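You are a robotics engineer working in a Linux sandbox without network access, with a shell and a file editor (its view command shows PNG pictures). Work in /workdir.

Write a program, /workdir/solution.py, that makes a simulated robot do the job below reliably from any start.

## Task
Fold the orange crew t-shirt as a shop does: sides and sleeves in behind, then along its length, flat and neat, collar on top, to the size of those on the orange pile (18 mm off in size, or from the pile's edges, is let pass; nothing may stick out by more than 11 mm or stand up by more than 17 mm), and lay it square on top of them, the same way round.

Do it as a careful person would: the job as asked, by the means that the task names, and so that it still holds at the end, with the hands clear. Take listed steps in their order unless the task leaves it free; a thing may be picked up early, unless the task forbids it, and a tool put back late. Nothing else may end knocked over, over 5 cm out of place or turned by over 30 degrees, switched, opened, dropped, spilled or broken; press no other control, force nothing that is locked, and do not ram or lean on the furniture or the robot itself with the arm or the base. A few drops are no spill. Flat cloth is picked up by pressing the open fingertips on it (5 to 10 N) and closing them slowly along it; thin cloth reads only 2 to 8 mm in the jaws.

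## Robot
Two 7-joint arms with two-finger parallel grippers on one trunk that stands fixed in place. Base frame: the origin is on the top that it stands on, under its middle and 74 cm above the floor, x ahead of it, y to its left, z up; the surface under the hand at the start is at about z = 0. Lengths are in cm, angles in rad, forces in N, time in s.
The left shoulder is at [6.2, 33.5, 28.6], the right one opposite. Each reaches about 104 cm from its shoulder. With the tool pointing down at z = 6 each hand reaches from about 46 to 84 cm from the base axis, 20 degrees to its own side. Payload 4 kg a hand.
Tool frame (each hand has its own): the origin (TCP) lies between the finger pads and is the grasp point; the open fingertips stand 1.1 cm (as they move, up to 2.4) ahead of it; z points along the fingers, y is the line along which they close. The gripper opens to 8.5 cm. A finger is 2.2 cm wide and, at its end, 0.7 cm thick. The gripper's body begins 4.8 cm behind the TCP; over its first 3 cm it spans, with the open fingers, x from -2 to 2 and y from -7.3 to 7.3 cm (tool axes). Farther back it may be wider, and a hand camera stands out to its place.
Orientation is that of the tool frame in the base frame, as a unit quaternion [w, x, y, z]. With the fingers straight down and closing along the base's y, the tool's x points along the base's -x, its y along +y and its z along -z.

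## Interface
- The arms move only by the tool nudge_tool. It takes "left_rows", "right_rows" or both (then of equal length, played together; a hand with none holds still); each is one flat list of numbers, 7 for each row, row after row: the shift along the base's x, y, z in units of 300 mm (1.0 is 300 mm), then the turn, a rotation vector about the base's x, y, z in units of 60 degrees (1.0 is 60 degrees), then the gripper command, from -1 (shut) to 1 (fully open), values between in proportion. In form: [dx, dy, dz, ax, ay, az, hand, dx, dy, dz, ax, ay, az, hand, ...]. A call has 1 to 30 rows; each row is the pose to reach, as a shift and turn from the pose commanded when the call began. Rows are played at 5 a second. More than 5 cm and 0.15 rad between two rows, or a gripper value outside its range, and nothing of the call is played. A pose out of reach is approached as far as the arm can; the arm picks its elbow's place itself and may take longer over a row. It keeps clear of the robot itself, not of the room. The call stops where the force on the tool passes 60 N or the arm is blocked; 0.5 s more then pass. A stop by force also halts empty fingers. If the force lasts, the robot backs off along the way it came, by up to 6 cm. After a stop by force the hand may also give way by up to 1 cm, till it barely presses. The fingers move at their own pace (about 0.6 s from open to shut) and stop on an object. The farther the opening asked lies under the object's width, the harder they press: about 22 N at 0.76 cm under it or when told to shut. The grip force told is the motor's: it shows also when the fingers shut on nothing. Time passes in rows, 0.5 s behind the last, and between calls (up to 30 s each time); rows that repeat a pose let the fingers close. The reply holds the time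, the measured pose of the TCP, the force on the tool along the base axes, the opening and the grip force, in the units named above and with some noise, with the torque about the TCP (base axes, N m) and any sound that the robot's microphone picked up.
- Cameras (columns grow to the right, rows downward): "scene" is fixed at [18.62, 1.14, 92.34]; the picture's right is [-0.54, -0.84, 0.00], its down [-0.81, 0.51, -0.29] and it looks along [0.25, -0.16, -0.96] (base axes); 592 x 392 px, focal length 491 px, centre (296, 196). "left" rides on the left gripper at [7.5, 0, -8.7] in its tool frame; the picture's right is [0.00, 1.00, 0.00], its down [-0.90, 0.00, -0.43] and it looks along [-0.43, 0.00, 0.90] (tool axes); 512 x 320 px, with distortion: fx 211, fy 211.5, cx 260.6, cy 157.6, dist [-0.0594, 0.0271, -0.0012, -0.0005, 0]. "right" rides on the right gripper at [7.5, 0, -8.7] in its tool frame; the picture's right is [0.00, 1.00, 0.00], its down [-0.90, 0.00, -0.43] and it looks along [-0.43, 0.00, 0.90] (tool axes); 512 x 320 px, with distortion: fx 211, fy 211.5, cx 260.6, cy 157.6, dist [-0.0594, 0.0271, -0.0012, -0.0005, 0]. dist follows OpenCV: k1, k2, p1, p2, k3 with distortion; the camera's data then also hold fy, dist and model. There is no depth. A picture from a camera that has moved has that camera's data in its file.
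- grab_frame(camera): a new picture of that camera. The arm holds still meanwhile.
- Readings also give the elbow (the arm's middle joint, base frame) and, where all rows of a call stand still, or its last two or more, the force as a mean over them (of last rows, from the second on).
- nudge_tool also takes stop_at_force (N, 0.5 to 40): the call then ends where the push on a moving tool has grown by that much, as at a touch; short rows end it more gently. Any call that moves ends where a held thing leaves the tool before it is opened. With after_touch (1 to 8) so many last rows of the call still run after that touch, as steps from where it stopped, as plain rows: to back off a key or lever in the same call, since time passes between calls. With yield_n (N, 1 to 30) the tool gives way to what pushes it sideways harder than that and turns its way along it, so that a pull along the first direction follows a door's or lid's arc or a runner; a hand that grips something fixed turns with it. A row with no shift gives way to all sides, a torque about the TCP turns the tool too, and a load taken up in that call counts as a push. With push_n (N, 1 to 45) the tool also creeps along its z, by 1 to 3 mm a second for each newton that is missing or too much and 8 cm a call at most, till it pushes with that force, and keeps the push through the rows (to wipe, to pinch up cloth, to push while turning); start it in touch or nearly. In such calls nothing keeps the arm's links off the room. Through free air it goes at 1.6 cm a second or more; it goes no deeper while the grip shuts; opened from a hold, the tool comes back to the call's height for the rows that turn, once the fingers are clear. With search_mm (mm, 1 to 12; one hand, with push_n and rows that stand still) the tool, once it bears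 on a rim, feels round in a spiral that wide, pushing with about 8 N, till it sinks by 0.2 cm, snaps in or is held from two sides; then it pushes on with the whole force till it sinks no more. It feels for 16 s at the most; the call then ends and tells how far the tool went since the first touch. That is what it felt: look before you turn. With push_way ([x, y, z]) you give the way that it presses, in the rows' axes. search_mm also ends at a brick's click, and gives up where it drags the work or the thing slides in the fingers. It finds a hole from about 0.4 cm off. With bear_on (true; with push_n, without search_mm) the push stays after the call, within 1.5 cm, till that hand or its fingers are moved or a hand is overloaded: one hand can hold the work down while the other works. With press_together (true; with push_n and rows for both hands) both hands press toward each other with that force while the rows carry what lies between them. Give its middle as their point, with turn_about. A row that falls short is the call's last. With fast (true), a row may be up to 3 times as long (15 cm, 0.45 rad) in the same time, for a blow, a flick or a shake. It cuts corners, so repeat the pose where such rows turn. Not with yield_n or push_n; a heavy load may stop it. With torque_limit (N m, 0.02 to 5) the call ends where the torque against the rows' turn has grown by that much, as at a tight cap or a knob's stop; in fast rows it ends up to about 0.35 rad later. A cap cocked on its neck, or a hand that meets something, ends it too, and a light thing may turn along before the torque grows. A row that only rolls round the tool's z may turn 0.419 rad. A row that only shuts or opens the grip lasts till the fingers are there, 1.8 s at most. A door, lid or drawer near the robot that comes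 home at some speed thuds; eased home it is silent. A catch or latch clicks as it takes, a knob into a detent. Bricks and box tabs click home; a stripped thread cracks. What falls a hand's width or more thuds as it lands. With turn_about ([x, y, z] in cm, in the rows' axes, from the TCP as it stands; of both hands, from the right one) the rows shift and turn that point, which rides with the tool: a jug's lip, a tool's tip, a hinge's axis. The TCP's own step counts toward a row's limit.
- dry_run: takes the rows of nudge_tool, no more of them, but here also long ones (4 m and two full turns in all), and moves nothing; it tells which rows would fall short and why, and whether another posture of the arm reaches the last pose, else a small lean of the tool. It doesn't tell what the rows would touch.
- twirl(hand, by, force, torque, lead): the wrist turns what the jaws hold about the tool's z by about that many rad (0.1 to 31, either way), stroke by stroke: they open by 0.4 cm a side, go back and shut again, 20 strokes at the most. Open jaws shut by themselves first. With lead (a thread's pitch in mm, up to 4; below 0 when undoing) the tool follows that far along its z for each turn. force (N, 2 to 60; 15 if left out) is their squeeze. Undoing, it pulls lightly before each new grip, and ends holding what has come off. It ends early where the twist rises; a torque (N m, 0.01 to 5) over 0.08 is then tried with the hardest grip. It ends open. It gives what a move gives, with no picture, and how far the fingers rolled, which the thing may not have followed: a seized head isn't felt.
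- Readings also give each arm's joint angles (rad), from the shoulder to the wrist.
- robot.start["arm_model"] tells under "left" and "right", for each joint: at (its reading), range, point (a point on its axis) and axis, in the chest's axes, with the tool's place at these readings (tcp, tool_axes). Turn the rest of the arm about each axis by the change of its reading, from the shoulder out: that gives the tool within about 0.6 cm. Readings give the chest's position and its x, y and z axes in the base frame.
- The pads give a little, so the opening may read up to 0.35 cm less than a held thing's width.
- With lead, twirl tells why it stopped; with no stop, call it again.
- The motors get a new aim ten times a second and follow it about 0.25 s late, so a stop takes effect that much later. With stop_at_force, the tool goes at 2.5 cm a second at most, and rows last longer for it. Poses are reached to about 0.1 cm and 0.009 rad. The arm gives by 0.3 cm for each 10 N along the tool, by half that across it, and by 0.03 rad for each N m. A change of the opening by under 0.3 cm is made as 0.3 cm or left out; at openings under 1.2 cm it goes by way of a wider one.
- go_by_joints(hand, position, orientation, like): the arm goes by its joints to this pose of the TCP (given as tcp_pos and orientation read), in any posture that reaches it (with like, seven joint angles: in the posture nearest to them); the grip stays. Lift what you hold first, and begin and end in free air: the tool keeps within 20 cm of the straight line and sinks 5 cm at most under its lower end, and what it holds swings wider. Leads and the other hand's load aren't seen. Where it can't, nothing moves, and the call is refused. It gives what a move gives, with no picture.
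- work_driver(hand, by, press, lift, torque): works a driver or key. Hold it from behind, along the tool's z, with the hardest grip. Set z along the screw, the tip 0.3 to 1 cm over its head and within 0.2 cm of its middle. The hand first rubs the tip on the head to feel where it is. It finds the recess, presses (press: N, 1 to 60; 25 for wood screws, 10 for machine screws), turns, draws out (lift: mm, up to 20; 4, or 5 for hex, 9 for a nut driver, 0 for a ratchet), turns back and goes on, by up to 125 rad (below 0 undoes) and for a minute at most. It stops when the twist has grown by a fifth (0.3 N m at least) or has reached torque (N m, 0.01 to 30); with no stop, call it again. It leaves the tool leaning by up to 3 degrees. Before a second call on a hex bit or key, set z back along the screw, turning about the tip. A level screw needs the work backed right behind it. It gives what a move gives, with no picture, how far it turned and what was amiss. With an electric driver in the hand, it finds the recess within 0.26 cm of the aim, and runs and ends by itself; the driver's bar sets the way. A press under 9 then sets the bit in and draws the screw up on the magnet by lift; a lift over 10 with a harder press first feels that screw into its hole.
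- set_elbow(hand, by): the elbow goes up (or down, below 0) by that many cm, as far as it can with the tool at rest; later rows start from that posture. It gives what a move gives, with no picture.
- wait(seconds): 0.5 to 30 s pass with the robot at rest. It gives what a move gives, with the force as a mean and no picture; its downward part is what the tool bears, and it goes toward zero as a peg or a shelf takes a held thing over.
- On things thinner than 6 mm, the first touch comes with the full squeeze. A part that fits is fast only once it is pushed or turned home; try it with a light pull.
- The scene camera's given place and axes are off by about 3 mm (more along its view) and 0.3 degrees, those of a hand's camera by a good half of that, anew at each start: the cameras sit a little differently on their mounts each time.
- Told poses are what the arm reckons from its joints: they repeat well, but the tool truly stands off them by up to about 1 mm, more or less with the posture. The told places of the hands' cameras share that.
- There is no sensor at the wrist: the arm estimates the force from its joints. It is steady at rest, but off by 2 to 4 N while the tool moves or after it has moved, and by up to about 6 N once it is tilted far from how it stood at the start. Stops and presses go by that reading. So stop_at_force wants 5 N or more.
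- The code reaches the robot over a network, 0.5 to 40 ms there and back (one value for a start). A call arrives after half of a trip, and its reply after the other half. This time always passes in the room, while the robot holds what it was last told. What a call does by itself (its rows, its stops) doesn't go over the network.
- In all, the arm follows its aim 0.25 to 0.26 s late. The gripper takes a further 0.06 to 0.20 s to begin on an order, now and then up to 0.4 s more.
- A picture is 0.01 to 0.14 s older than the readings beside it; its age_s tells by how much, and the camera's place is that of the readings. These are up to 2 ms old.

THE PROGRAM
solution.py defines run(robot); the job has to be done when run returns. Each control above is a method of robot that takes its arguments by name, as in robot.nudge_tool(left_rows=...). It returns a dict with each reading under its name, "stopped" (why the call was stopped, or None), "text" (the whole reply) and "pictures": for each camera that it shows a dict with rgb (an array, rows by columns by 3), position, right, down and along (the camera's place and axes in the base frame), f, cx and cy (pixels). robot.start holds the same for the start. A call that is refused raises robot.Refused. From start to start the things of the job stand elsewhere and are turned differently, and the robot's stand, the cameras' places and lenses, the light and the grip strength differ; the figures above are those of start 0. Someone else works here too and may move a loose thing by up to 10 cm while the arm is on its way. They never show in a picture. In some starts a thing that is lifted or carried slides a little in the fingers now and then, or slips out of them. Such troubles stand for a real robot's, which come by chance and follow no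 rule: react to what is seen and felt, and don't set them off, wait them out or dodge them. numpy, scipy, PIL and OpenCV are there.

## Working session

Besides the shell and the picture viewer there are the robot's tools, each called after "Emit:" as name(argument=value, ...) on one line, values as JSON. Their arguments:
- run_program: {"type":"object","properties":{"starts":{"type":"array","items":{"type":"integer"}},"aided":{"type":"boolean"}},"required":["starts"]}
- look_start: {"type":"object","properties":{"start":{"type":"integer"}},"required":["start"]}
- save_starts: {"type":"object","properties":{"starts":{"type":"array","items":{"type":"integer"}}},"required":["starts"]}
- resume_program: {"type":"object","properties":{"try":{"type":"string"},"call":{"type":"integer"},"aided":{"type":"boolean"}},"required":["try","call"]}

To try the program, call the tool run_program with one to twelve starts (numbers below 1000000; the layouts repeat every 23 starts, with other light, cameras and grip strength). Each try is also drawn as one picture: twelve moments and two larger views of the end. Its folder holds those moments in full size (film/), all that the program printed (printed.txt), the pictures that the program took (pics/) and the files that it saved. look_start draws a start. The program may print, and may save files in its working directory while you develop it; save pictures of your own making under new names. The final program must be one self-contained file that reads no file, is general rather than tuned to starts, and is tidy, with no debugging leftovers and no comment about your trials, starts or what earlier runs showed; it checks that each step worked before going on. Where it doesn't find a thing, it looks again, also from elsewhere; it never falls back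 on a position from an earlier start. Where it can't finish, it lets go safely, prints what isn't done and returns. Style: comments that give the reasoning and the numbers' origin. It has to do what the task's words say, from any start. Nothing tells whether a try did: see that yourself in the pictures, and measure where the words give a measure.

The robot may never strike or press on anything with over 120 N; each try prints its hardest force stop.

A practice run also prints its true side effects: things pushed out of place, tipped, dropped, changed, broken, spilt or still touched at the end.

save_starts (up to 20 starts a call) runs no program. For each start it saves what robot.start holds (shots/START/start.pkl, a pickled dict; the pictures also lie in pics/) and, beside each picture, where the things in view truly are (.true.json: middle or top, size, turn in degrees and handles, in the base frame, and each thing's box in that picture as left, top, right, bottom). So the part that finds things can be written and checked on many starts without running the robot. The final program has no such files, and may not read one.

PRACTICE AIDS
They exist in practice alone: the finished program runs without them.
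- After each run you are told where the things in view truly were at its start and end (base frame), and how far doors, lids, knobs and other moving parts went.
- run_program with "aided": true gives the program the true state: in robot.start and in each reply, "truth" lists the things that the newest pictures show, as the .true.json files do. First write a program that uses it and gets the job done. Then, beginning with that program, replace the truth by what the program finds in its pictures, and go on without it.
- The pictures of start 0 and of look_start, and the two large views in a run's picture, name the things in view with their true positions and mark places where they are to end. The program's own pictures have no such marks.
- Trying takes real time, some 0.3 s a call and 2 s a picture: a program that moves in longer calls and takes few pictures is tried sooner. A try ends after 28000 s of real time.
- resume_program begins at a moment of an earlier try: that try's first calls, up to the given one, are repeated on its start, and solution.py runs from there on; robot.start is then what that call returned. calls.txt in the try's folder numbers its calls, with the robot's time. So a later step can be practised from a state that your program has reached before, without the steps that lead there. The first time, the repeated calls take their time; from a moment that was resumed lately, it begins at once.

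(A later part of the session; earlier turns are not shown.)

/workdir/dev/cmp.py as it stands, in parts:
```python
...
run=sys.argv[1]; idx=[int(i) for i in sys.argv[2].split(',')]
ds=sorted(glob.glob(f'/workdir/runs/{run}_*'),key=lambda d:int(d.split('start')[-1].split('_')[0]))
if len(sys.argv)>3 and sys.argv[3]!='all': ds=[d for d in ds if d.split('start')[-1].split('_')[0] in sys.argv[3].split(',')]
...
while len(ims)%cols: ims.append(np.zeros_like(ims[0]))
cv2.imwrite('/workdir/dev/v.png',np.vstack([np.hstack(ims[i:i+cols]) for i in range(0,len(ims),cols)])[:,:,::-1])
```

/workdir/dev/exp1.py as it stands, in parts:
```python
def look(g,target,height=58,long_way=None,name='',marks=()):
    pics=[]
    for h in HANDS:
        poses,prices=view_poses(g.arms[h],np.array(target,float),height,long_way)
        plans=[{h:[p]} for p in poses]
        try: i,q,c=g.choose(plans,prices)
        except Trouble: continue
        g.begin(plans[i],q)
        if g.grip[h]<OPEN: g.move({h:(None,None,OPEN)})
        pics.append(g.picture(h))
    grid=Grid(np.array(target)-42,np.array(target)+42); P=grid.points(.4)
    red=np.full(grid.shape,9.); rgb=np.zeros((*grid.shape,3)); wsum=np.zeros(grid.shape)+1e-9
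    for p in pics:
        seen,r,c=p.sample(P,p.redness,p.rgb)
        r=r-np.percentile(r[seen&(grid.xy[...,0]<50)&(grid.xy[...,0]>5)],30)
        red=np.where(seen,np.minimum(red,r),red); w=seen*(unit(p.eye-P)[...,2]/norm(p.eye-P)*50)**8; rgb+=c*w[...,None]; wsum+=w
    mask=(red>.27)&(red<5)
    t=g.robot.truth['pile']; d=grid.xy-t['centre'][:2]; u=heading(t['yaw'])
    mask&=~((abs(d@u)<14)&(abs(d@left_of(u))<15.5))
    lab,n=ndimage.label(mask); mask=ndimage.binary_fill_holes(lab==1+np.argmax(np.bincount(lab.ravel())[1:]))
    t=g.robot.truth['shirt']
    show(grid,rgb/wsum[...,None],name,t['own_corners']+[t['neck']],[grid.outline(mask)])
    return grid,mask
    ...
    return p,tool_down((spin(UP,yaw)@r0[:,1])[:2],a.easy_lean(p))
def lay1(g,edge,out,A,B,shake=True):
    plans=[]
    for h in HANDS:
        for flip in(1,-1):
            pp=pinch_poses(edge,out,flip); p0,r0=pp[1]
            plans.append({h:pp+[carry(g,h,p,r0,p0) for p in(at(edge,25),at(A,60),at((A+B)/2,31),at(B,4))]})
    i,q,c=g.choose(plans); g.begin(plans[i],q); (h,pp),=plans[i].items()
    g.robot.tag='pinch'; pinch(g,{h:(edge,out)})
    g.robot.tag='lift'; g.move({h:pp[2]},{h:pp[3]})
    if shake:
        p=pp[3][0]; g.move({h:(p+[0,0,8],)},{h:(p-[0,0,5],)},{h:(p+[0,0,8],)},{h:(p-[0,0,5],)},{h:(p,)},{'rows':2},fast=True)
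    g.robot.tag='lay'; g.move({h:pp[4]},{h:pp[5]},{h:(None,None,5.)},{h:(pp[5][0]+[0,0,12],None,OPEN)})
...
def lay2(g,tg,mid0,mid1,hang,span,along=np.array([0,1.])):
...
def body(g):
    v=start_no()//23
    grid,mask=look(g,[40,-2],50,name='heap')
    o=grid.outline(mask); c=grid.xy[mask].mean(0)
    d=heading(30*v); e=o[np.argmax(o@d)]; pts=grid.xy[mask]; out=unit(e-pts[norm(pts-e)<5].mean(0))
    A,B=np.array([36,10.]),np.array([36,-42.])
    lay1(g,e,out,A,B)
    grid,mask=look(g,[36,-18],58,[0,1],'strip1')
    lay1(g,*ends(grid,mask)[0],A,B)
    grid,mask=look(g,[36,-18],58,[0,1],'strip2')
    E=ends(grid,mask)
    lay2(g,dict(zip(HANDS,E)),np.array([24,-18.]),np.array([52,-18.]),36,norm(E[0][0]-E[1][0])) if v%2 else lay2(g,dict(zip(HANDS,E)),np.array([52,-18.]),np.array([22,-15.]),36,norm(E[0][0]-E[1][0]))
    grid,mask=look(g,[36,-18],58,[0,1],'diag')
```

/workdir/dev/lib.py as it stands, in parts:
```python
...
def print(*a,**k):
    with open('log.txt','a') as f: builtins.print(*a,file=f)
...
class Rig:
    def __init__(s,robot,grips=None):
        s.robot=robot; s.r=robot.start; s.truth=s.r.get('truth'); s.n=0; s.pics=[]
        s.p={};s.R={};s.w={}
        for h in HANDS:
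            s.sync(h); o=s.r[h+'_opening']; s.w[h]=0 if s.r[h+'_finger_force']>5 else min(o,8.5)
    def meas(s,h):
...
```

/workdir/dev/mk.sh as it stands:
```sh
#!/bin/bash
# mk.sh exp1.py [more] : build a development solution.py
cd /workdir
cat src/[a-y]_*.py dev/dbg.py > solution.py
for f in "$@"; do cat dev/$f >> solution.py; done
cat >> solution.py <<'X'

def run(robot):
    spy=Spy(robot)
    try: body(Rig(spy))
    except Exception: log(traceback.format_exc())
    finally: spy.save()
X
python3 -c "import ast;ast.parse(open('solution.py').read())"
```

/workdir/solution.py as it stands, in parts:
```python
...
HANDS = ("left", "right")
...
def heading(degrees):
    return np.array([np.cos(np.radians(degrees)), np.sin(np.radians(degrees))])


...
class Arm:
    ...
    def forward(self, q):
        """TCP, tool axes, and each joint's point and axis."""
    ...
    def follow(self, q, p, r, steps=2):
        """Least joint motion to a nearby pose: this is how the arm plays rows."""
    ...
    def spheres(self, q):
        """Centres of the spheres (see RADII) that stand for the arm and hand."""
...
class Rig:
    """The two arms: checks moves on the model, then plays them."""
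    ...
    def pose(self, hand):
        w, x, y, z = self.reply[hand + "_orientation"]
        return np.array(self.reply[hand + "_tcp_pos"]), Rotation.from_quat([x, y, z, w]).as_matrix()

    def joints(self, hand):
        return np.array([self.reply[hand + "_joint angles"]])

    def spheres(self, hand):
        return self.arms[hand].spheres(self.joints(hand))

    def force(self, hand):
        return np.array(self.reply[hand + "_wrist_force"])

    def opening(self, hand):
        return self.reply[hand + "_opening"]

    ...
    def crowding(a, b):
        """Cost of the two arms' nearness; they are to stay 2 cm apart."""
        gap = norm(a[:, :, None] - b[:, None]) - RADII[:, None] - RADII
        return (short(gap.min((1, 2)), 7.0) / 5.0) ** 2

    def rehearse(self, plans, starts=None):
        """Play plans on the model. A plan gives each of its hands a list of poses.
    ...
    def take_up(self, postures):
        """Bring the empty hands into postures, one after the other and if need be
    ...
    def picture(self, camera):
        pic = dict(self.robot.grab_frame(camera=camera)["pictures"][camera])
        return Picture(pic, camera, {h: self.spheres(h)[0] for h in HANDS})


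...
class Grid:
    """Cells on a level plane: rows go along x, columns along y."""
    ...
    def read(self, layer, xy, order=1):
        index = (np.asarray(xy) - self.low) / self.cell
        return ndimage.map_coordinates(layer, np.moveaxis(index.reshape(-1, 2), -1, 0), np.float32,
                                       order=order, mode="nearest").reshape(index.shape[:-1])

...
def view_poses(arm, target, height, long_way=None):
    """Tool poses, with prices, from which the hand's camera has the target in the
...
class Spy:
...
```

Emit:
run_program(starts=[0,23,46,69,92,115,138,161,184,207,230,253], aided=true)

```text
start 0: the program ran to its end; ended at 31 s after 10 calls; force stops 0; side effects: crew tee is still touched; picture: runs/008_start0/film.png
truly, at the start (base frame, cm): orange crew t-shirt middle [42.4, -1.8, 3.0], its own corners (two of the hem, then the upper outer ends) [[50.2, -3.7, 0.2], [43.5, 1.1, 0.5], [43.5, 6.8, 0.1], [48.0, -10.6, 0.1]], the middle of its top edge [32.5, 0.6, 0.9], 18% lying open; folded orange t-shirt middle [31.6, 28.5, 3.1], turned 113.0 degrees; folded orange t-shirt middle [30.8, 27.5, 1.0], turned 111.0 degrees
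truly, at the end (base frame, cm): orange crew t-shirt middle [36.2, 12.5, 46.0], its own corners (two of the hem, then the upper outer ends) [[37.1, 15.5, 46.6], [32.1, 11.0, 30.6], [34.8, 11.9, 24.2], [33.7, 21.2, 46.6]], the middle of its top edge [40.6, 13.4, 36.3], 11% lying open; folded orange t-shirt middle [31.6, 28.5, 3.1], turned 113.0 degrees; folded orange t-shirt middle [30.8, 27.5, 1.0], turned 111.0 degrees

start 23: the program ran to its end; ended at 37 s after 11 calls; force stops 0; side effects: crew tee is still touched; picture: runs/008_start23/film.png
truly, at the start (base frame, cm): orange crew t-shirt middle [42.4, -1.8, 3.0], its own corners (two of the hem, then the upper outer ends) [[50.2, -3.7, 0.2], [43.5, 1.1, 0.5], [43.5, 6.8, 0.1], [48.0, -10.6, 0.1]], the middle of its top edge [32.5, 0.6, 0.9], 18% lying open; folded orange t-shirt middle [31.6, 28.5, 3.1], turned 113.0 degrees; folded orange t-shirt middle [30.8, 27.5, 1.0], turned 111.0 degrees
truly, at the end (base frame, cm): orange crew t-shirt middle [37.3, 7.2, 46.8], its own corners (two of the hem, then the upper outer ends) [[36.6, 10.3, 45.4], [33.1, 7.0, 31.3], [35.1, 6.3, 25.8], [39.4, 14.4, 46.3]], the middle of its top edge [42.0, 6.4, 37.4], 12% lying open

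start 46: the program ran to its end; ended at 33 s after 10 calls; force stops 0; side effects: crew tee is still touched; picture: runs/008_start46/film.png
truly, at the start (base frame, cm): orange crew t-shirt middle [42.4, -1.8, 3.0], its own corners (two of the hem, then the upper outer ends) [[50.2, -3.7, 0.2], [43.5, 1.1, 0.5], [43.5, 6.8, 0.1], [48.0, -10.6, 0.1]], the middle of its top edge [32.5, 0.6, 0.9], 18% lying open; folded orange t-shirt middle [31.6, 28.5, 3.1], turned 113.0 degrees; folded orange t-shirt middle [30.8, 27.5, 1.0], turned 111.0 degrees
truly, at the end (base frame, cm): orange crew t-shirt middle [37.2, 10.5, 40.4], its own corners (two of the hem, then the upper outer ends) [[40.2, 14.9, 45.7], [39.2, 15.9, 48.9], [34.1, 12.1, 61.0], [40.6, 1.4, 17.3]], the middle of its top edge [33.7, 17.0, 34.0], 12% lying open; folded orange t-shirt middle [31.6, 28.5, 3.1], turned 113.0 degrees; folded orange t-shirt middle [30.8, 27.5, 1.0], turned 111.0 degrees

start 69: the program ran to its end; ended at 38 s after 11 calls; force stops 0; side effects: crew tee is still touched; picture: runs/008_start69/film.png
truly, at the start (base frame, cm): orange crew t-shirt middle [42.4, -1.8, 3.0], its own corners (two of the hem, then the upper outer ends) [[50.2, -3.7, 0.2], [43.5, 1.1, 0.5], [43.5, 6.8, 0.1], [48.0, -10.6, 0.1]], the middle of its top edge [32.5, 0.6, 0.9], 18% lying open; folded orange t-shirt middle [31.6, 28.5, 3.1], turned 113.0 degrees; folded orange t-shirt middle [30.8, 27.5, 1.0], turned 111.0 degrees
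truly, at the end (base frame, cm): orange crew t-shirt middle [35.3, 9.6, 35.4], its own corners (two of the hem, then the upper outer ends) [[30.2, 2.7, 11.7], [39.7, 9.1, 28.8], [38.6, 9.5, 63.4], [35.4, 14.2, 13.0]], the middle of its top edge [39.1, 6.0, 36.5], 9% lying open

start 92: the program ran to its end; ended at 29 s after 10 calls; force stops 0; side effects: crew tee is still touched; picture: runs/008_start92/film.png
truly, at the start (base frame, cm): orange crew t-shirt middle [42.4, -1.8, 3.0], its own corners (two of the hem, then the upper outer ends) [[50.2, -3.7, 0.2], [43.5, 1.1, 0.5], [43.5, 6.8, 0.1], [48.0, -10.6, 0.1]], the middle of its top edge [32.5, 0.6, 0.9], 18% lying open; folded orange t-shirt middle [31.6, 28.5, 3.1], turned 113.0 degrees; folded orange t-shirt middle [30.8, 27.5, 1.0], turned 111.0 degrees
truly, at the end (base frame, cm): orange crew t-shirt middle [34.7, 8.8, 39.3], its own corners (two of the hem, then the upper outer ends) [[35.5, 11.1, 16.1], [33.0, 16.1, 34.3], [40.4, 14.3, 62.2], [32.1, 4.4, 16.8]], the middle of its top edge [33.0, 16.0, 38.5], 10% lying open; folded orange t-shirt middle [31.6, 28.5, 3.1], turned 113.0 degrees; folded orange t-shirt middle [30.8, 27.5, 1.0], turned 111.0 degrees

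start 115: the program ran to its end; ended at 30 s after 10 calls; force stops 0; side effects: crew tee is still touched; picture: runs/008_start115/film.png
truly, at the start (base frame, cm): orange crew t-shirt middle [42.4, -1.8, 3.0], its own corners (two of the hem, then the upper outer ends) [[50.2, -3.7, 0.2], [43.5, 1.1, 0.5], [43.5, 6.8, 0.1], [48.0, -10.6, 0.1]], the middle of its top edge [32.5, 0.6, 0.9], 18% lying open; folded orange t-shirt middle [31.6, 28.5, 3.1], turned 113.0 degrees; folded orange t-shirt middle [30.8, 27.5, 1.0], turned 111.0 degrees
truly, at the end (base frame, cm): orange crew t-shirt middle [36.5, 10.3, 39.7], its own corners (two of the hem, then the upper outer ends) [[41.0, 5.7, 18.7], [35.4, 4.2, 20.9], [43.2, 8.2, 43.4], [32.4, 6.5, 35.5]], the middle of its top edge [36.4, 17.2, 55.0], 12% lying open; folded orange t-shirt middle [31.6, 28.5, 3.1], turned 113.0 degrees; folded orange t-shirt middle [30.8, 27.5, 1.0], turned 111.0 degrees

start 138: the program ran to its end; ended at 32 s after 11 calls; force stops 0; side effects: crew tee is still touched; picture: runs/008_start138/film.png
truly, at the start (base frame, cm): orange crew t-shirt middle [42.4, -1.8, 3.0], its own corners (two of the hem, then the upper outer ends) [[50.2, -3.7, 0.2], [43.5, 1.1, 0.5], [43.5, 6.8, 0.1], [48.0, -10.6, 0.1]], the middle of its top edge [32.5, 0.6, 0.9], 18% lying open; folded orange t-shirt middle [31.6, 28.5, 3.1], turned 113.0 degrees; folded orange t-shirt middle [30.8, 27.5, 1.0], turned 111.0 degrees
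truly, at the end (base frame, cm): orange crew t-shirt middle [38.2, 7.8, 42.8], its own corners (two of the hem, then the upper outer ends) [[38.9, 11.1, 21.4], [38.9, 0.9, 24.6], [38.6, 16.4, 42.2], [34.0, 3.6, 37.2]], the middle of its top edge [37.3, 8.1, 64.0], 11% lying open

start 161: the program ran to its end; ended at 33 s after 11 calls; force stops 0; side effects: crew tee is still touched; picture: runs/008_start161/film.png
truly, at the start (base frame, cm): orange crew t-shirt middle [42.4, -1.8, 3.0], its own corners (two of the hem, then the upper outer ends) [[50.2, -3.7, 0.2], [43.5, 1.1, 0.5], [43.5, 6.8, 0.1], [48.0, -10.6, 0.1]], the middle of its top edge [32.5, 0.6, 0.9], 18% lying open; folded orange t-shirt middle [31.6, 28.5, 3.1], turned 113.0 degrees; folded orange t-shirt middle [30.8, 27.5, 1.0], turned 111.0 degrees
truly, at the end (base frame, cm): orange crew t-shirt middle [37.3, 9.8, 37.0], its own corners (two of the hem, then the upper outer ends) [[44.3, 3.8, 22.5], [35.0, 4.2, 9.9], [38.1, 18.1, 23.0], [33.5, 3.9, 56.0]], the middle of its top edge [32.4, 13.6, 49.3], 12% lying open

start 184: the program ran to its end; ended at 31 s after 10 calls; force stops 0; side effects: crew tee is still touched; picture: runs/008_start184/film.png
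truly, at the start (base frame, cm): orange crew t-shirt middle [42.4, -1.8, 3.0], its own corners (two of the hem, then the upper outer ends) [[50.2, -3.7, 0.2], [43.5, 1.1, 0.5], [43.5, 6.8, 0.1], [48.0, -10.6, 0.1]], the middle of its top edge [32.5, 0.6, 0.9], 18% lying open; folded orange t-shirt middle [31.6, 28.5, 3.1], turned 113.0 degrees; folded orange t-shirt middle [30.8, 27.5, 1.0], turned 111.0 degrees
truly, at the end (base frame, cm): orange crew t-shirt middle [37.9, 11.4, 51.3], its own corners (two of the hem, then the upper outer ends) [[44.0, 15.9, 39.2], [39.8, 11.9, 44.0], [32.4, 15.0, 35.7], [43.4, 7.4, 59.2]], the middle of its top edge [28.9, 13.1, 45.9], 11% lying open; folded orange t-shirt middle [31.6, 28.5, 3.1], turned 113.0 degrees; folded orange t-shirt middle [30.8, 27.5, 1.0], turned 111.0 degrees

start 207: the program ran to its end; ended at 30 s after 10 calls; force stops 0; side effects: crew tee is still touched; picture: runs/008_start207/film.png
truly, at the start (base frame, cm): orange crew t-shirt middle [42.4, -1.8, 3.0], its own corners (two of the hem, then the upper outer ends) [[50.2, -3.7, 0.2], [43.5, 1.1, 0.5], [43.5, 6.8, 0.1], [48.0, -10.6, 0.1]], the middle of its top edge [32.5, 0.6, 0.9], 18% lying open; folded orange t-shirt middle [31.6, 28.5, 3.1], turned 113.0 degrees; folded orange t-shirt middle [30.8, 27.5, 1.0], turned 111.0 degrees
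truly, at the end (base frame, cm): orange crew t-shirt middle [37.8, 12.1, 40.0], its own corners (two of the hem, then the upper outer ends) [[34.3, 5.0, 35.7], [40.7, 17.4, 17.1], [41.3, 12.8, 17.1], [38.5, 10.2, 62.6]], the middle of its top edge [31.3, 13.2, 38.0], 10% lying open; folded orange t-shirt middle [31.6, 28.5, 3.1], turned 113.0 degrees; folded orange t-shirt middle [30.8, 27.5, 1.0], turned 111.0 degrees

start 230: the program ran to its end; ended at 37 s after 11 calls; force stops 0; side effects: crew tee is still touched; picture: runs/008_start230/film.png
truly, at the start (base frame, cm): orange crew t-shirt middle [42.4, -1.8, 3.0], its own corners (two of the hem, then the upper outer ends) [[50.2, -3.7, 0.2], [43.5, 1.1, 0.5], [43.5, 6.8, 0.1], [48.0, -10.6, 0.1]], the middle of its top edge [32.5, 0.6, 0.9], 18% lying open; folded orange t-shirt middle [31.6, 28.5, 3.1], turned 113.0 degrees; folded orange t-shirt middle [30.8, 27.5, 1.0], turned 111.0 degrees
truly, at the end (base frame, cm): orange crew t-shirt middle [36.6, 10.2, 38.0], its own corners (two of the hem, then the upper outer ends) [[37.1, 3.0, 33.4], [37.5, 14.4, 15.0], [38.1, 11.9, 15.1], [41.2, 10.3, 58.2]], the middle of its top edge [33.5, 7.5, 35.7], 11% lying open

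start 253: the program ran to its end; ended at 30 s after 10 calls; force stops 0; side effects: crew tee is still touched; picture: runs/008_start253/film.png
truly, at the start (base frame, cm): orange crew t-shirt middle [42.4, -1.8, 3.0], its own corners (two of the hem, then the upper outer ends) [[50.2, -3.7, 0.2], [43.5, 1.1, 0.5], [43.5, 6.8, 0.1], [48.0, -10.6, 0.1]], the middle of its top edge [32.5, 0.6, 0.9], 18% lying open; folded orange t-shirt middle [31.6, 28.5, 3.1], turned 113.0 degrees; folded orange t-shirt middle [30.8, 27.5, 1.0], turned 111.0 degrees
truly, at the end (base frame, cm): orange crew t-shirt middle [36.5, 11.7, 38.2], its own corners (two of the hem, then the upper outer ends) [[40.8, 5.4, 33.8], [35.0, 16.0, 15.5], [37.0, 14.3, 15.4], [40.5, 14.5, 58.1]], the middle of its top edge [35.8, 7.0, 35.7], 11% lying open; folded orange t-shirt middle [31.6, 28.5, 3.1], turned 113.0 degrees; folded orange t-shirt middle [30.8, 27.5, 1.0], turned 111.0 degrees
```

```bash
cd /workdir; cat > dev/tops.py <<'E'
import sys,glob,numpy as np,cv2
# tops.py RUN pattern[,pattern] [starts] [cols] [size]
run=sys.argv[1]
ds=sorted(glob.glob(f'/workdir/runs/{run}_*'),key=lambda d:int(d.split('start')[-1].split('_')[0]))
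if len(sys.argv)>3 and sys.argv[3]!='all': ds=[d for d in ds if d.split('start')[-1].split('_')[0] in sys.argv[3].split(',')]
cols=int(sys.argv[4]) if len(sys.argv)>4 else 4
W=int(sys.argv[5]) if len(sys.argv)>5 else 1800//cols
ims=[]
for d in ds:
    for f in sorted(f for p in sys.argv[2].split(',') for f in glob.glob(f'{d}/top_*{p}*.png')):
        a=cv2.imread(f); k=W/max(a.shape[:2]); a=cv2.resize(a,None,fx=k,fy=k,interpolation=cv2.INTER_AREA)[:W,:W]
        im=np.zeros((W,W,3),'u1'); im[:a.shape[0],:a.shape[1]]=a
        cv2.putText(im,d.split('start')[-1]+' '+f.split('top_')[-1][:-4],(3,14),0,.5,(0,255,255),2); ims.append(im)
while len(ims)%cols: ims.append(np.zeros_like(ims[0]))
cv2.imwrite('/workdir/dev/v.png',np.vstack([np.hstack(ims[i:i+cols]) for i in range(0,len(ims),cols)]))
E
tail -qn2 runs/008*/log.txt | cut -c1-150; python3 dev/tops.py 008 diag
```

```text
END real 103 sim 30.9

END real 89 sim 29.6

END real 122 sim 32.1

END real 114 sim 32.8

END real 121 sim 31.0

END real 117 sim 30.4

END real 113 sim 37.5

END real 112 sim 36.7

END real 106 sim 29.8

END real 123 sim 33.0

END real 105 sim 38.4

END real 98 sim 28.8Traceback (most recent call last):
  File "/workdir/dev/tops.py", line 15, in <module>
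    cv2.imwrite('/workdir/dev/v.png',np.vstack([np.hstack(ims[i:i+cols]) for i in range(0,len(ims),cols)]))
                                     ~~~~~~~~~^^^^^^^^^^^^^^^^^^^^^^^^^^^^^^^^^^^^^^^^^^^^^^^^^^^^^^^^^^^^
    return _nx.concatenate(arrs, 0, dtype=dtype, casting=casting)
           ~~~~~~~~~~~~~~~^^^^^^^^^^^^^^^^^^^^^^^^^^^^^^^^^^^^^^^
ValueError: need at least one array to concatenate
```

```bash
cd /workdir; cut -c1-170 runs/008_start69/log.txt; grep -h '^Trouble' runs/008*/log.txt | sort | uniq -c
```

```text
#1 go_by  t=7.8 real=6 l:[36.0, 2.1, 40.1] F[-0.8, -1.1, 0.8] o8.52 
#2 pic[0] left  [[50.2, -3.7, 0.2], [43.5, 1.1, 0.5], [43.5, 6.8, 0.1], [48.0, -10.6, 0.1]] [32.5, 0.6, 0.9] 0.18 8.8
#3 go_by  t=10.6 real=3 l:[47.9, 33.0, 35.0] F[-2.1, -0.6, -1.0] o8.52 
#4 go_by  t=17.9 real=6 r:[35.7, -5.9, 40.0] F[0.7, -1.7, 0.8] o8.52 
#5 pic[1] right  [[50.2, -3.7, 0.2], [43.5, 1.1, 0.5], [43.5, 6.8, 0.1], [48.0, -10.6, 0.1]] [32.5, 0.6, 0.9] 0.18 8.8
#6 go_by  t=20.6 real=3 r:[48.0, -33.0, 35.0] F[1.2, -1.5, -0.4] o8.52 
#7 go_by  t=29.2 real=9 l:[42.4, 8.7, 11.0] F[0.0, -0.1, -0.2] o8.52 
#8 nudge pinch t=31.1 real=10 l:[42.4, 8.7, 2.4] F[-2.3, -0.1, 9.5] o5.08 
#9 nudge pinch t=32.7 real=13 l:[42.0, 6.5, 2.7] F[0.1, 1.0, 7.8] o0.36 
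#10 nudge lift t=36.5 real=40 l:[36.1, 10.0, 60.0] F[-0.6, 0.4, -0.5] o0.36 
#11 nudge lift t=38.4 real=14 l:[36.0, 10.0, 65.6] F[-0.2, 0.8, 0.6] o0.36 
Traceback (most recent call last):
  File "solution.py", line 688, in run
    try: body(Rig(spy))
         ~~~~^^^^^^^^^^
  File "solution.py", line 678, in body
    lay1(g,e,out,A,B)
    ~~~~^^^^^^^^^^^^^
  File "solution.py", line 641, in lay1
    p=pp[3][0]; g.move({h:(p+[0,0,8],)},{h:(p-[0,0,5],)},{h:(p+[0,0,8],)},{h:(p-[0,0,5],)},{h:(p,)},{'rows':2},fast=True)
                ~~~~~~^^^^^^^^^^^^^^^^^^^^^^^^^^^^^^^^^^^^^^^^^^^^^^^^^^^^^^^^^^^^^^^^^^^^^^^^^^^^^^^^^^^^^^^^^^^^^^^^^^^
  File "solution.py", line 363, in move
    raise Trouble(stopped)
<run_path>.Trouble: the pose was not reached

END real 105 sim 38.4
```

```bash
cd /workdir; python3 - <<'E'
s=open('dev/exp1.py').read()
s=s.replace("shake=True","shake=False")
old=s[s.index("    for h in HANDS:\n        poses,prices"):s.index("    grid=Grid(np.array(target)")]
new='''    opts={}
    for h,sg in zip(HANDS,(1,-1)):
        poses,prices=view_poses(g.arms[h],np.array(target,float)+[0,sg*8],height,long_way)
        c,q=g.rehearse([{h:[p]} for p in poses]); c=np.where(c<1,c+prices,np.inf)+.1*np.abs(q[h]-g.joints(h)).max(1)
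        k=np.argsort(c)[:40]; opts[h]=(c[k],q[h][k],g.arms[h].spheres(q[h][k]))
    (c0,q0,s0),(c1,q1,s1)=opts['left'],opts['right']
    C=np.array([c0[i]+c1+3*g.crowding(s0[i][None],s1) for i in range(len(c0))]); i,j=np.unravel_index(C.argmin(),C.shape)
    g.take_up({'left':q0[i],'right':q1[j]})
    pics=[g.picture(h) for h in HANDS]
'''
s=s.replace(old,new)
open('dev/exp1.py','w').write(s)
E
dev/mk.sh exp1.py; cat > dev/mock.py <<'E'
# kinematic stand-in for the robot, to catch coding errors before a real try
import pickle,sys,os,numpy as np
from scipy.spatial.transform import Rotation
class Mock:
    class Refused(Exception): pass
    def __init__(s,ns,start=0,render=None):
        import json
        s.start=pickle.load(open(f'/workdir/shots/{start}/start.pkl','rb')); s.ns=ns; s.render=render
        s.start['truth']=sum([json.load(open(f'/workdir/shots/{start}/pics/000_{c}.true.json'))['things'] for c in('scene','left','right')],[])
        s.A={h:ns['Arm'](s.start,h) for h in('left','right')}; s.q={h:np.array([s.start[h+'_joint angles']]) for h in s.A}; s.w={h:8.5 for h in s.A}; s.t=0
    def reply(s):
        r={'time':round(s.t,1),'stopped':None,'text':''}
        for h in s.A:
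            p,R=(v[0] for v in s.A[h].forward(s.q[h])[:2]); x,y,z,w=Rotation.from_matrix(R).as_quat()
            r.update({h+'_tcp_pos':p.tolist(),h+'_orientation':[w,x,y,z],h+'_joint angles':s.q[h][0].tolist(),h+'_opening':max(s.w[h],.4),h+'_wrist_force':[0,0,0],h+'_finger_force':20})
        return r
    def nudge_tool(s,left_rows=None,right_rows=None,**k):
        for h,rows in(('left',left_rows),('right',right_rows)):
            if rows is None: continue
            rows=np.reshape(rows,(-1,7)); assert len(rows)<=30
            p,R=(v[0] for v in s.A[h].forward(s.q[h])[:2])
            for row in rows:
                s.q[h]=s.A[h].follow(s.q[h],(p+row[:3]*30)[None],(Rotation.from_rotvec(row[3:6]*np.pi/3).as_matrix()@R)[None],4); s.w[h]=(row[6]+1)*4.25
            n=len(rows)
        s.t+=n*.2+.5
        return s.reply()
    def go_by_joints(s,hand,position,orientation,like):
        s.t+=1+2.2*np.abs(s.q[hand]-like).max(); s.q[hand]=np.array([like]); return s.reply()
    def wait(s,seconds): s.t+=seconds; return s.reply()
    def grab_frame(s,camera):
        return {'pictures':{camera:s.render(s,camera) if s.render else s.start['pictures'][camera]}}
if __name__=='__main__':
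    os.makedirs('/tmp/mock_start0',exist_ok=True); os.chdir('/tmp/mock_start0'); open('log.txt','w')
    ns={}; exec(compile(open('/workdir/solution.py').read(),'solution.py','exec'),ns); ns['run'](Mock(ns))
    print(''.join(l[:160].rstrip()+'\n' for l in open('log.txt').readlines()[-14:]))
E
python3 dev/mock.py
```

```text
  File "solution.py", line 689, in run
    try: body(Rig(spy))
         ~~~~^^^^^^^^^^
  File "solution.py", line 684, in body
    lay2(g,dict(zip(HANDS,E)),np.array([24,-18.]),np.array([52,-18.]),36,norm(E[0][0]-E[1][0])) if v%2 else lay2(g,dict(zip(HANDS,E)),np.array([52,-18.]),np.arr
                                                                                                            ~~~~^^^^^^^^^^^^^^^^^^^^^^^^^^^^^^^^^^^^^^^^^^^^^^^^
  File "solution.py", line 661, in lay2
    i,q,c=g.choose(plans); pl=plans[i]; g.begin(pl,q)
          ~~~~~~~~^^^^^^^
  File "solution.py", line 318, in choose
    raise Trouble("no posture reaches")
Trouble: no posture reaches

END real 1 sim 57.2
```

```bash
cd /workdir; python3 - <<'E'
s=open('dev/exp1.py').read()
s=s.replace("look(g,[40,-2],50","look(g,[40,30],50").replace("np.array([36,10.]),np.array([36,-42.])","np.array([38,28.]),np.array([38,-26.])").replace("[36,-18]","[38,0]")
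s=s.replace("np.array([24,-18.]),np.array([52,-18.])","np.array([30,0.]),np.array([54,0.])").replace("np.array([52,-18.]),np.array([22,-15.])","np.array([56,0.]),np.array([29,0.])")
open('dev/exp1.py','w').write(s)
E
dev/mk.sh exp1.py; cat > dev/t3.py <<'E'
import sys; sys.path.insert(0,'/workdir/dev')
from mock import *
os.chdir('/tmp/mock_start0'); open('log.txt','w')
ns=globals(); exec(open('/workdir/solution.py').read())
g=Rig(Spy(Mock(ns,14)))
E=[(np.array([38,27.]),heading(90)),(np.array([38,-27.]),heading(-90))]
lay1(g,np.array([30,40.]),heading(180),np.array([38,28.]),np.array([38,-26.]))
lay1(g,*E[0],np.array([38,28.]),np.array([38,-26.]))
lay2(g,dict(zip(HANDS,E)),np.array([30,0.]),np.array([54,0.]),36,54)
lay2(g,dict(zip(HANDS,E)),np.array([56,0.]),np.array([29,0.]),36,54)
E
python3 dev/t3.py; tail -2 /tmp/mock_start0/log.txt | cut -c1-200
```

```text
#54 pic[1] scene stretch [[47.7, 38.3, 0.2], [40.6, 42.5, 0.5], [40.0, 48.1, 0.1], [46.3, 31.3, 0.1]] [29.7, 40.8, 0.9] 0.18 8.8
#55 nudge lay2 t=104.0 real=0 l:[29.0, 31.7, 16.0] F[0, 0, 0] o8.5 r:[29.0, -31.7, 16.0] F[0, 0, 0] o8.5 
```

Emit:
run_program(starts=[14,37,60,83,106,129,152,175,198,221], aided=true)

```text
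start 14: the program ran to its end; ended at 110 s after 46 calls; force stops 0; side effects: none; picture: runs/009_start14/film.png
truly, at the start (base frame, cm): orange crew t-shirt middle [39.8, 39.5, 3.0], its own corners (two of the hem, then the upper outer ends) [[47.7, 38.3, 0.2], [40.6, 42.5, 0.5], [40.0, 48.1, 0.1], [46.3, 31.3, 0.1]], the middle of its top edge [29.7, 40.8, 0.9], 18% lying open; folded orange t-shirt middle [35.8, 67.7, 3.1], turned 107.0 degrees; folded orange t-shirt middle [34.9, 66.4, 1.0], turned 105.0 degrees
truly, at the end (base frame, cm): orange crew t-shirt middle [29.6, -5.4, 0.8], its own corners (two of the hem, then the upper outer ends) [[49.6, -6.5, 0.2], [29.8, -30.1, 1.4], [29.8, -26.2, 0.8], [31.8, 23.8, 1.0]], the middle of its top edge [25.0, -1.0, 1.4], 48% lying open

start 37: the program ran to its end; ended at 110 s after 44 calls; force stops 0; side effects: none; picture: runs/009_start37/film.png
truly, at the start (base frame, cm): orange crew t-shirt middle [39.8, 39.5, 3.0], its own corners (two of the hem, then the upper outer ends) [[47.7, 38.3, 0.2], [40.6, 42.5, 0.5], [40.0, 48.1, 0.1], [46.3, 31.3, 0.1]], the middle of its top edge [29.7, 40.8, 0.9], 18% lying open; folded orange t-shirt middle [35.8, 67.7, 3.1], turned 107.0 degrees; folded orange t-shirt middle [34.9, 66.4, 1.0], turned 105.0 degrees
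truly, at the end (base frame, cm): orange crew t-shirt middle [43.3, -2.9, 0.7], its own corners (two of the hem, then the upper outer ends) [[39.2, 11.7, 0.2], [35.5, -17.7, 0.2], [47.2, -16.0, 2.9], [56.5, 20.3, 1.2]], the middle of its top edge [59.8, -6.5, -1.9], 67% lying open

start 60: the program ran to its end; ended at 102 s after 47 calls; force stops 0; side effects: none; picture: runs/009_start60/film.png
truly, at the start (base frame, cm): orange crew t-shirt middle [39.8, 39.5, 3.0], its own corners (two of the hem, then the upper outer ends) [[47.7, 38.4, 0.2], [40.6, 42.5, 0.5], [40.0, 48.2, 0.1], [46.3, 31.3, 0.1]], the middle of its top edge [29.7, 40.8, 0.9], 18% lying open; folded orange t-shirt middle [35.8, 67.7, 3.1], turned 107.0 degrees; folded orange t-shirt middle [34.8, 66.4, 1.0], turned 105.0 degrees
truly, at the end (base frame, cm): orange crew t-shirt middle [35.4, -0.1, 0.7], its own corners (two of the hem, then the upper outer ends) [[28.5, -29.3, 0.9], [46.5, -4.8, 1.6], [28.4, 28.8, 0.7], [52.7, -12.9, 0.1]], the middle of its top edge [45.4, 14.1, 0.8], 55% lying open

start 83: the program ran to its end; ended at 106 s after 46 calls; force stops 0; side effects: none; picture: runs/009_start83/film.png
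truly, at the start (base frame, cm): orange crew t-shirt middle [39.8, 39.5, 3.0], its own corners (two of the hem, then the upper outer ends) [[47.7, 38.3, 0.2], [40.6, 42.5, 0.5], [40.0, 48.1, 0.1], [46.3, 31.3, 0.1]], the middle of its top edge [29.7, 40.8, 0.9], 18% lying open; folded orange t-shirt middle [35.8, 67.7, 3.1], turned 107.0 degrees; folded orange t-shirt middle [34.9, 66.4, 1.0], turned 105.0 degrees
truly, at the end (base frame, cm): orange crew t-shirt middle [49.8, 2.1, 0.9], its own corners (two of the hem, then the upper outer ends) [[54.1, -29.1, 0.7], [33.5, -7.6, 0.2], [45.8, 26.1, 0.7], [38.3, -0.2, 0.7]], the middle of its top edge [54.2, 20.3, 3.1], 47% lying open

start 106: the program ran to its end; ended at 95 s after 44 calls; force stops 0; side effects: none; picture: runs/009_start106/film.png
truly, at the start (base frame, cm): orange crew t-shirt middle [39.8, 39.5, 3.0], its own corners (two of the hem, then the upper outer ends) [[47.7, 38.3, 0.2], [40.6, 42.5, 0.5], [40.0, 48.1, 0.1], [46.3, 31.3, 0.1]], the middle of its top edge [29.7, 40.8, 0.9], 18% lying open; folded orange t-shirt middle [35.8, 67.7, 3.1], turned 107.0 degrees; folded orange t-shirt middle [34.9, 66.4, 1.0], turned 105.0 degrees
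truly, at the end (base frame, cm): orange crew t-shirt middle [38.8, 0.5, 0.7], its own corners (two of the hem, then the upper outer ends) [[49.3, -13.3, 0.2], [53.7, 16.1, 0.2], [27.2, 26.0, 0.5], [27.9, -26.1, 1.1]], the middle of its top edge [30.7, 0.1, 0.2], 70% lying open

start 129: the program ran to its end; ended at 109 s after 46 calls; force stops 0; side effects: none; picture: runs/009_start129/film.png
truly, at the start (base frame, cm): orange crew t-shirt middle [39.8, 39.5, 3.0], its own corners (two of the hem, then the upper outer ends) [[47.7, 38.3, 0.2], [40.6, 42.5, 0.5], [40.0, 48.1, 0.1], [46.3, 31.3, 0.1]], the middle of its top edge [29.7, 40.8, 0.9], 18% lying open; folded orange t-shirt middle [35.8, 67.7, 3.1], turned 107.0 degrees; folded orange t-shirt middle [34.9, 66.4, 1.0], turned 105.0 degrees
truly, at the end (base frame, cm): orange crew t-shirt middle [45.9, 0.0, 0.8], its own corners (two of the hem, then the upper outer ends) [[52.2, -25.6, 0.5], [40.1, -4.7, 0.6], [54.6, 26.8, 1.5], [31.4, -12.4, 0.1]], the middle of its top edge [33.4, 14.1, 0.2], 58% lying open

start 152: the program ran to its end; ended at 113 s after 46 calls; force stops 0; side effects: none; picture: runs/009_start152/film.png
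truly, at the start (base frame, cm): orange crew t-shirt middle [39.8, 39.5, 3.0], its own corners (two of the hem, then the upper outer ends) [[47.7, 38.3, 0.2], [40.6, 42.5, 0.5], [40.0, 48.1, 0.1], [46.3, 31.3, 0.1]], the middle of its top edge [29.7, 40.8, 0.9], 18% lying open; folded orange t-shirt middle [35.8, 67.7, 3.1], turned 107.0 degrees; folded orange t-shirt middle [34.9, 66.4, 1.0], turned 105.0 degrees
truly, at the end (base frame, cm): orange crew t-shirt middle [35.2, 4.4, 1.3], its own corners (two of the hem, then the upper outer ends) [[30.6, -16.7, 0.2], [37.8, -5.7, 0.6], [37.2, 17.9, 2.5], [47.3, -1.3, 0.1]], the middle of its top edge [43.5, 17.2, 0.7], 41% lying open

start 175: the program ran to its end; ended at 7 s after 4 calls; force stops 0; side effects: none; picture: runs/009_start175/film.png
truly, at the start (base frame, cm): orange crew t-shirt middle [39.8, 39.5, 3.0], its own corners (two of the hem, then the upper outer ends) [[47.7, 38.3, 0.2], [40.6, 42.5, 0.5], [40.0, 48.1, 0.1], [46.3, 31.3, 0.1]], the middle of its top edge [29.7, 40.8, 0.9], 18% lying open; folded orange t-shirt middle [35.8, 67.7, 3.1], turned 107.0 degrees; folded orange t-shirt middle [34.9, 66.4, 1.0], turned 105.0 degrees
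truly, at the end (base frame, cm): orange crew t-shirt middle [39.8, 39.5, 3.0], its own corners (two of the hem, then the upper outer ends) [[47.7, 38.3, 0.2], [40.6, 42.5, 0.5], [40.0, 48.1, 0.1], [46.3, 31.3, 0.1]], the middle of its top edge [29.7, 40.8, 0.9], 18% lying open

start 198: the program ran to its end; ended at 109 s after 44 calls; force stops 0; side effects: none; picture: runs/009_start198/film.png
truly, at the start (base frame, cm): orange crew t-shirt middle [39.8, 39.5, 3.0], its own corners (two of the hem, then the upper outer ends) [[47.7, 38.3, 0.2], [40.6, 42.5, 0.5], [40.0, 48.1, 0.1], [46.3, 31.3, 0.1]], the middle of its top edge [29.7, 40.8, 0.9], 18% lying open; folded orange t-shirt middle [35.8, 67.7, 3.1], turned 107.0 degrees; folded orange t-shirt middle [34.9, 66.4, 1.0], turned 105.0 degrees
truly, at the end (base frame, cm): orange crew t-shirt middle [38.3, -1.7, 0.5], its own corners (two of the hem, then the upper outer ends) [[50.0, 15.5, 0.2], [58.9, -14.0, -3.2], [28.0, -27.7, 1.3], [26.5, 24.3, 0.9]], the middle of its top edge [18.7, -2.5, 0.2], 82% lying open

start 221: the program ran to its end; ended at 92 s after 43 calls; force stops 0; side effects: none; picture: runs/009_start221/film.png
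truly, at the start (base frame, cm): orange crew t-shirt middle [39.8, 39.5, 3.0], its own corners (two of the hem, then the upper outer ends) [[47.7, 38.3, 0.2], [40.6, 42.5, 0.5], [40.0, 48.1, 0.1], [46.3, 31.3, 0.1]], the middle of its top edge [29.7, 40.8, 0.9], 18% lying open; folded orange t-shirt middle [35.8, 67.7, 3.1], turned 107.0 degrees; folded orange t-shirt middle [34.9, 66.4, 1.0], turned 105.0 degrees
truly, at the end (base frame, cm): orange crew t-shirt middle [44.1, -0.3, 0.8], its own corners (two of the hem, then the upper outer ends) [[31.0, 17.9, 0.8], [30.8, -15.2, 0.2], [55.3, -26.3, 2.0], [55.7, 25.1, 0.1]], the middle of its top edge [51.5, -1.3, 0.5], 68% lying open
```

```bash
cd /workdir; tail -qn3 runs/009*/log.txt | cut -c1-120 | grep -v '^#' | grep . ; python3 dev/tops.py 009 diag all 4
```

```text
END real 323 sim 95.4
END real 365 sim 108.7
END real 404 sim 109.9
END real 401 sim 113.1
<run_path>.Trouble: no posture reaches
END real 8 sim 7.3
END real 385 sim 108.5
END real 341 sim 91.7
END real 371 sim 109.8
END real 345 sim 101.5
END real 350 sim 106.2
```

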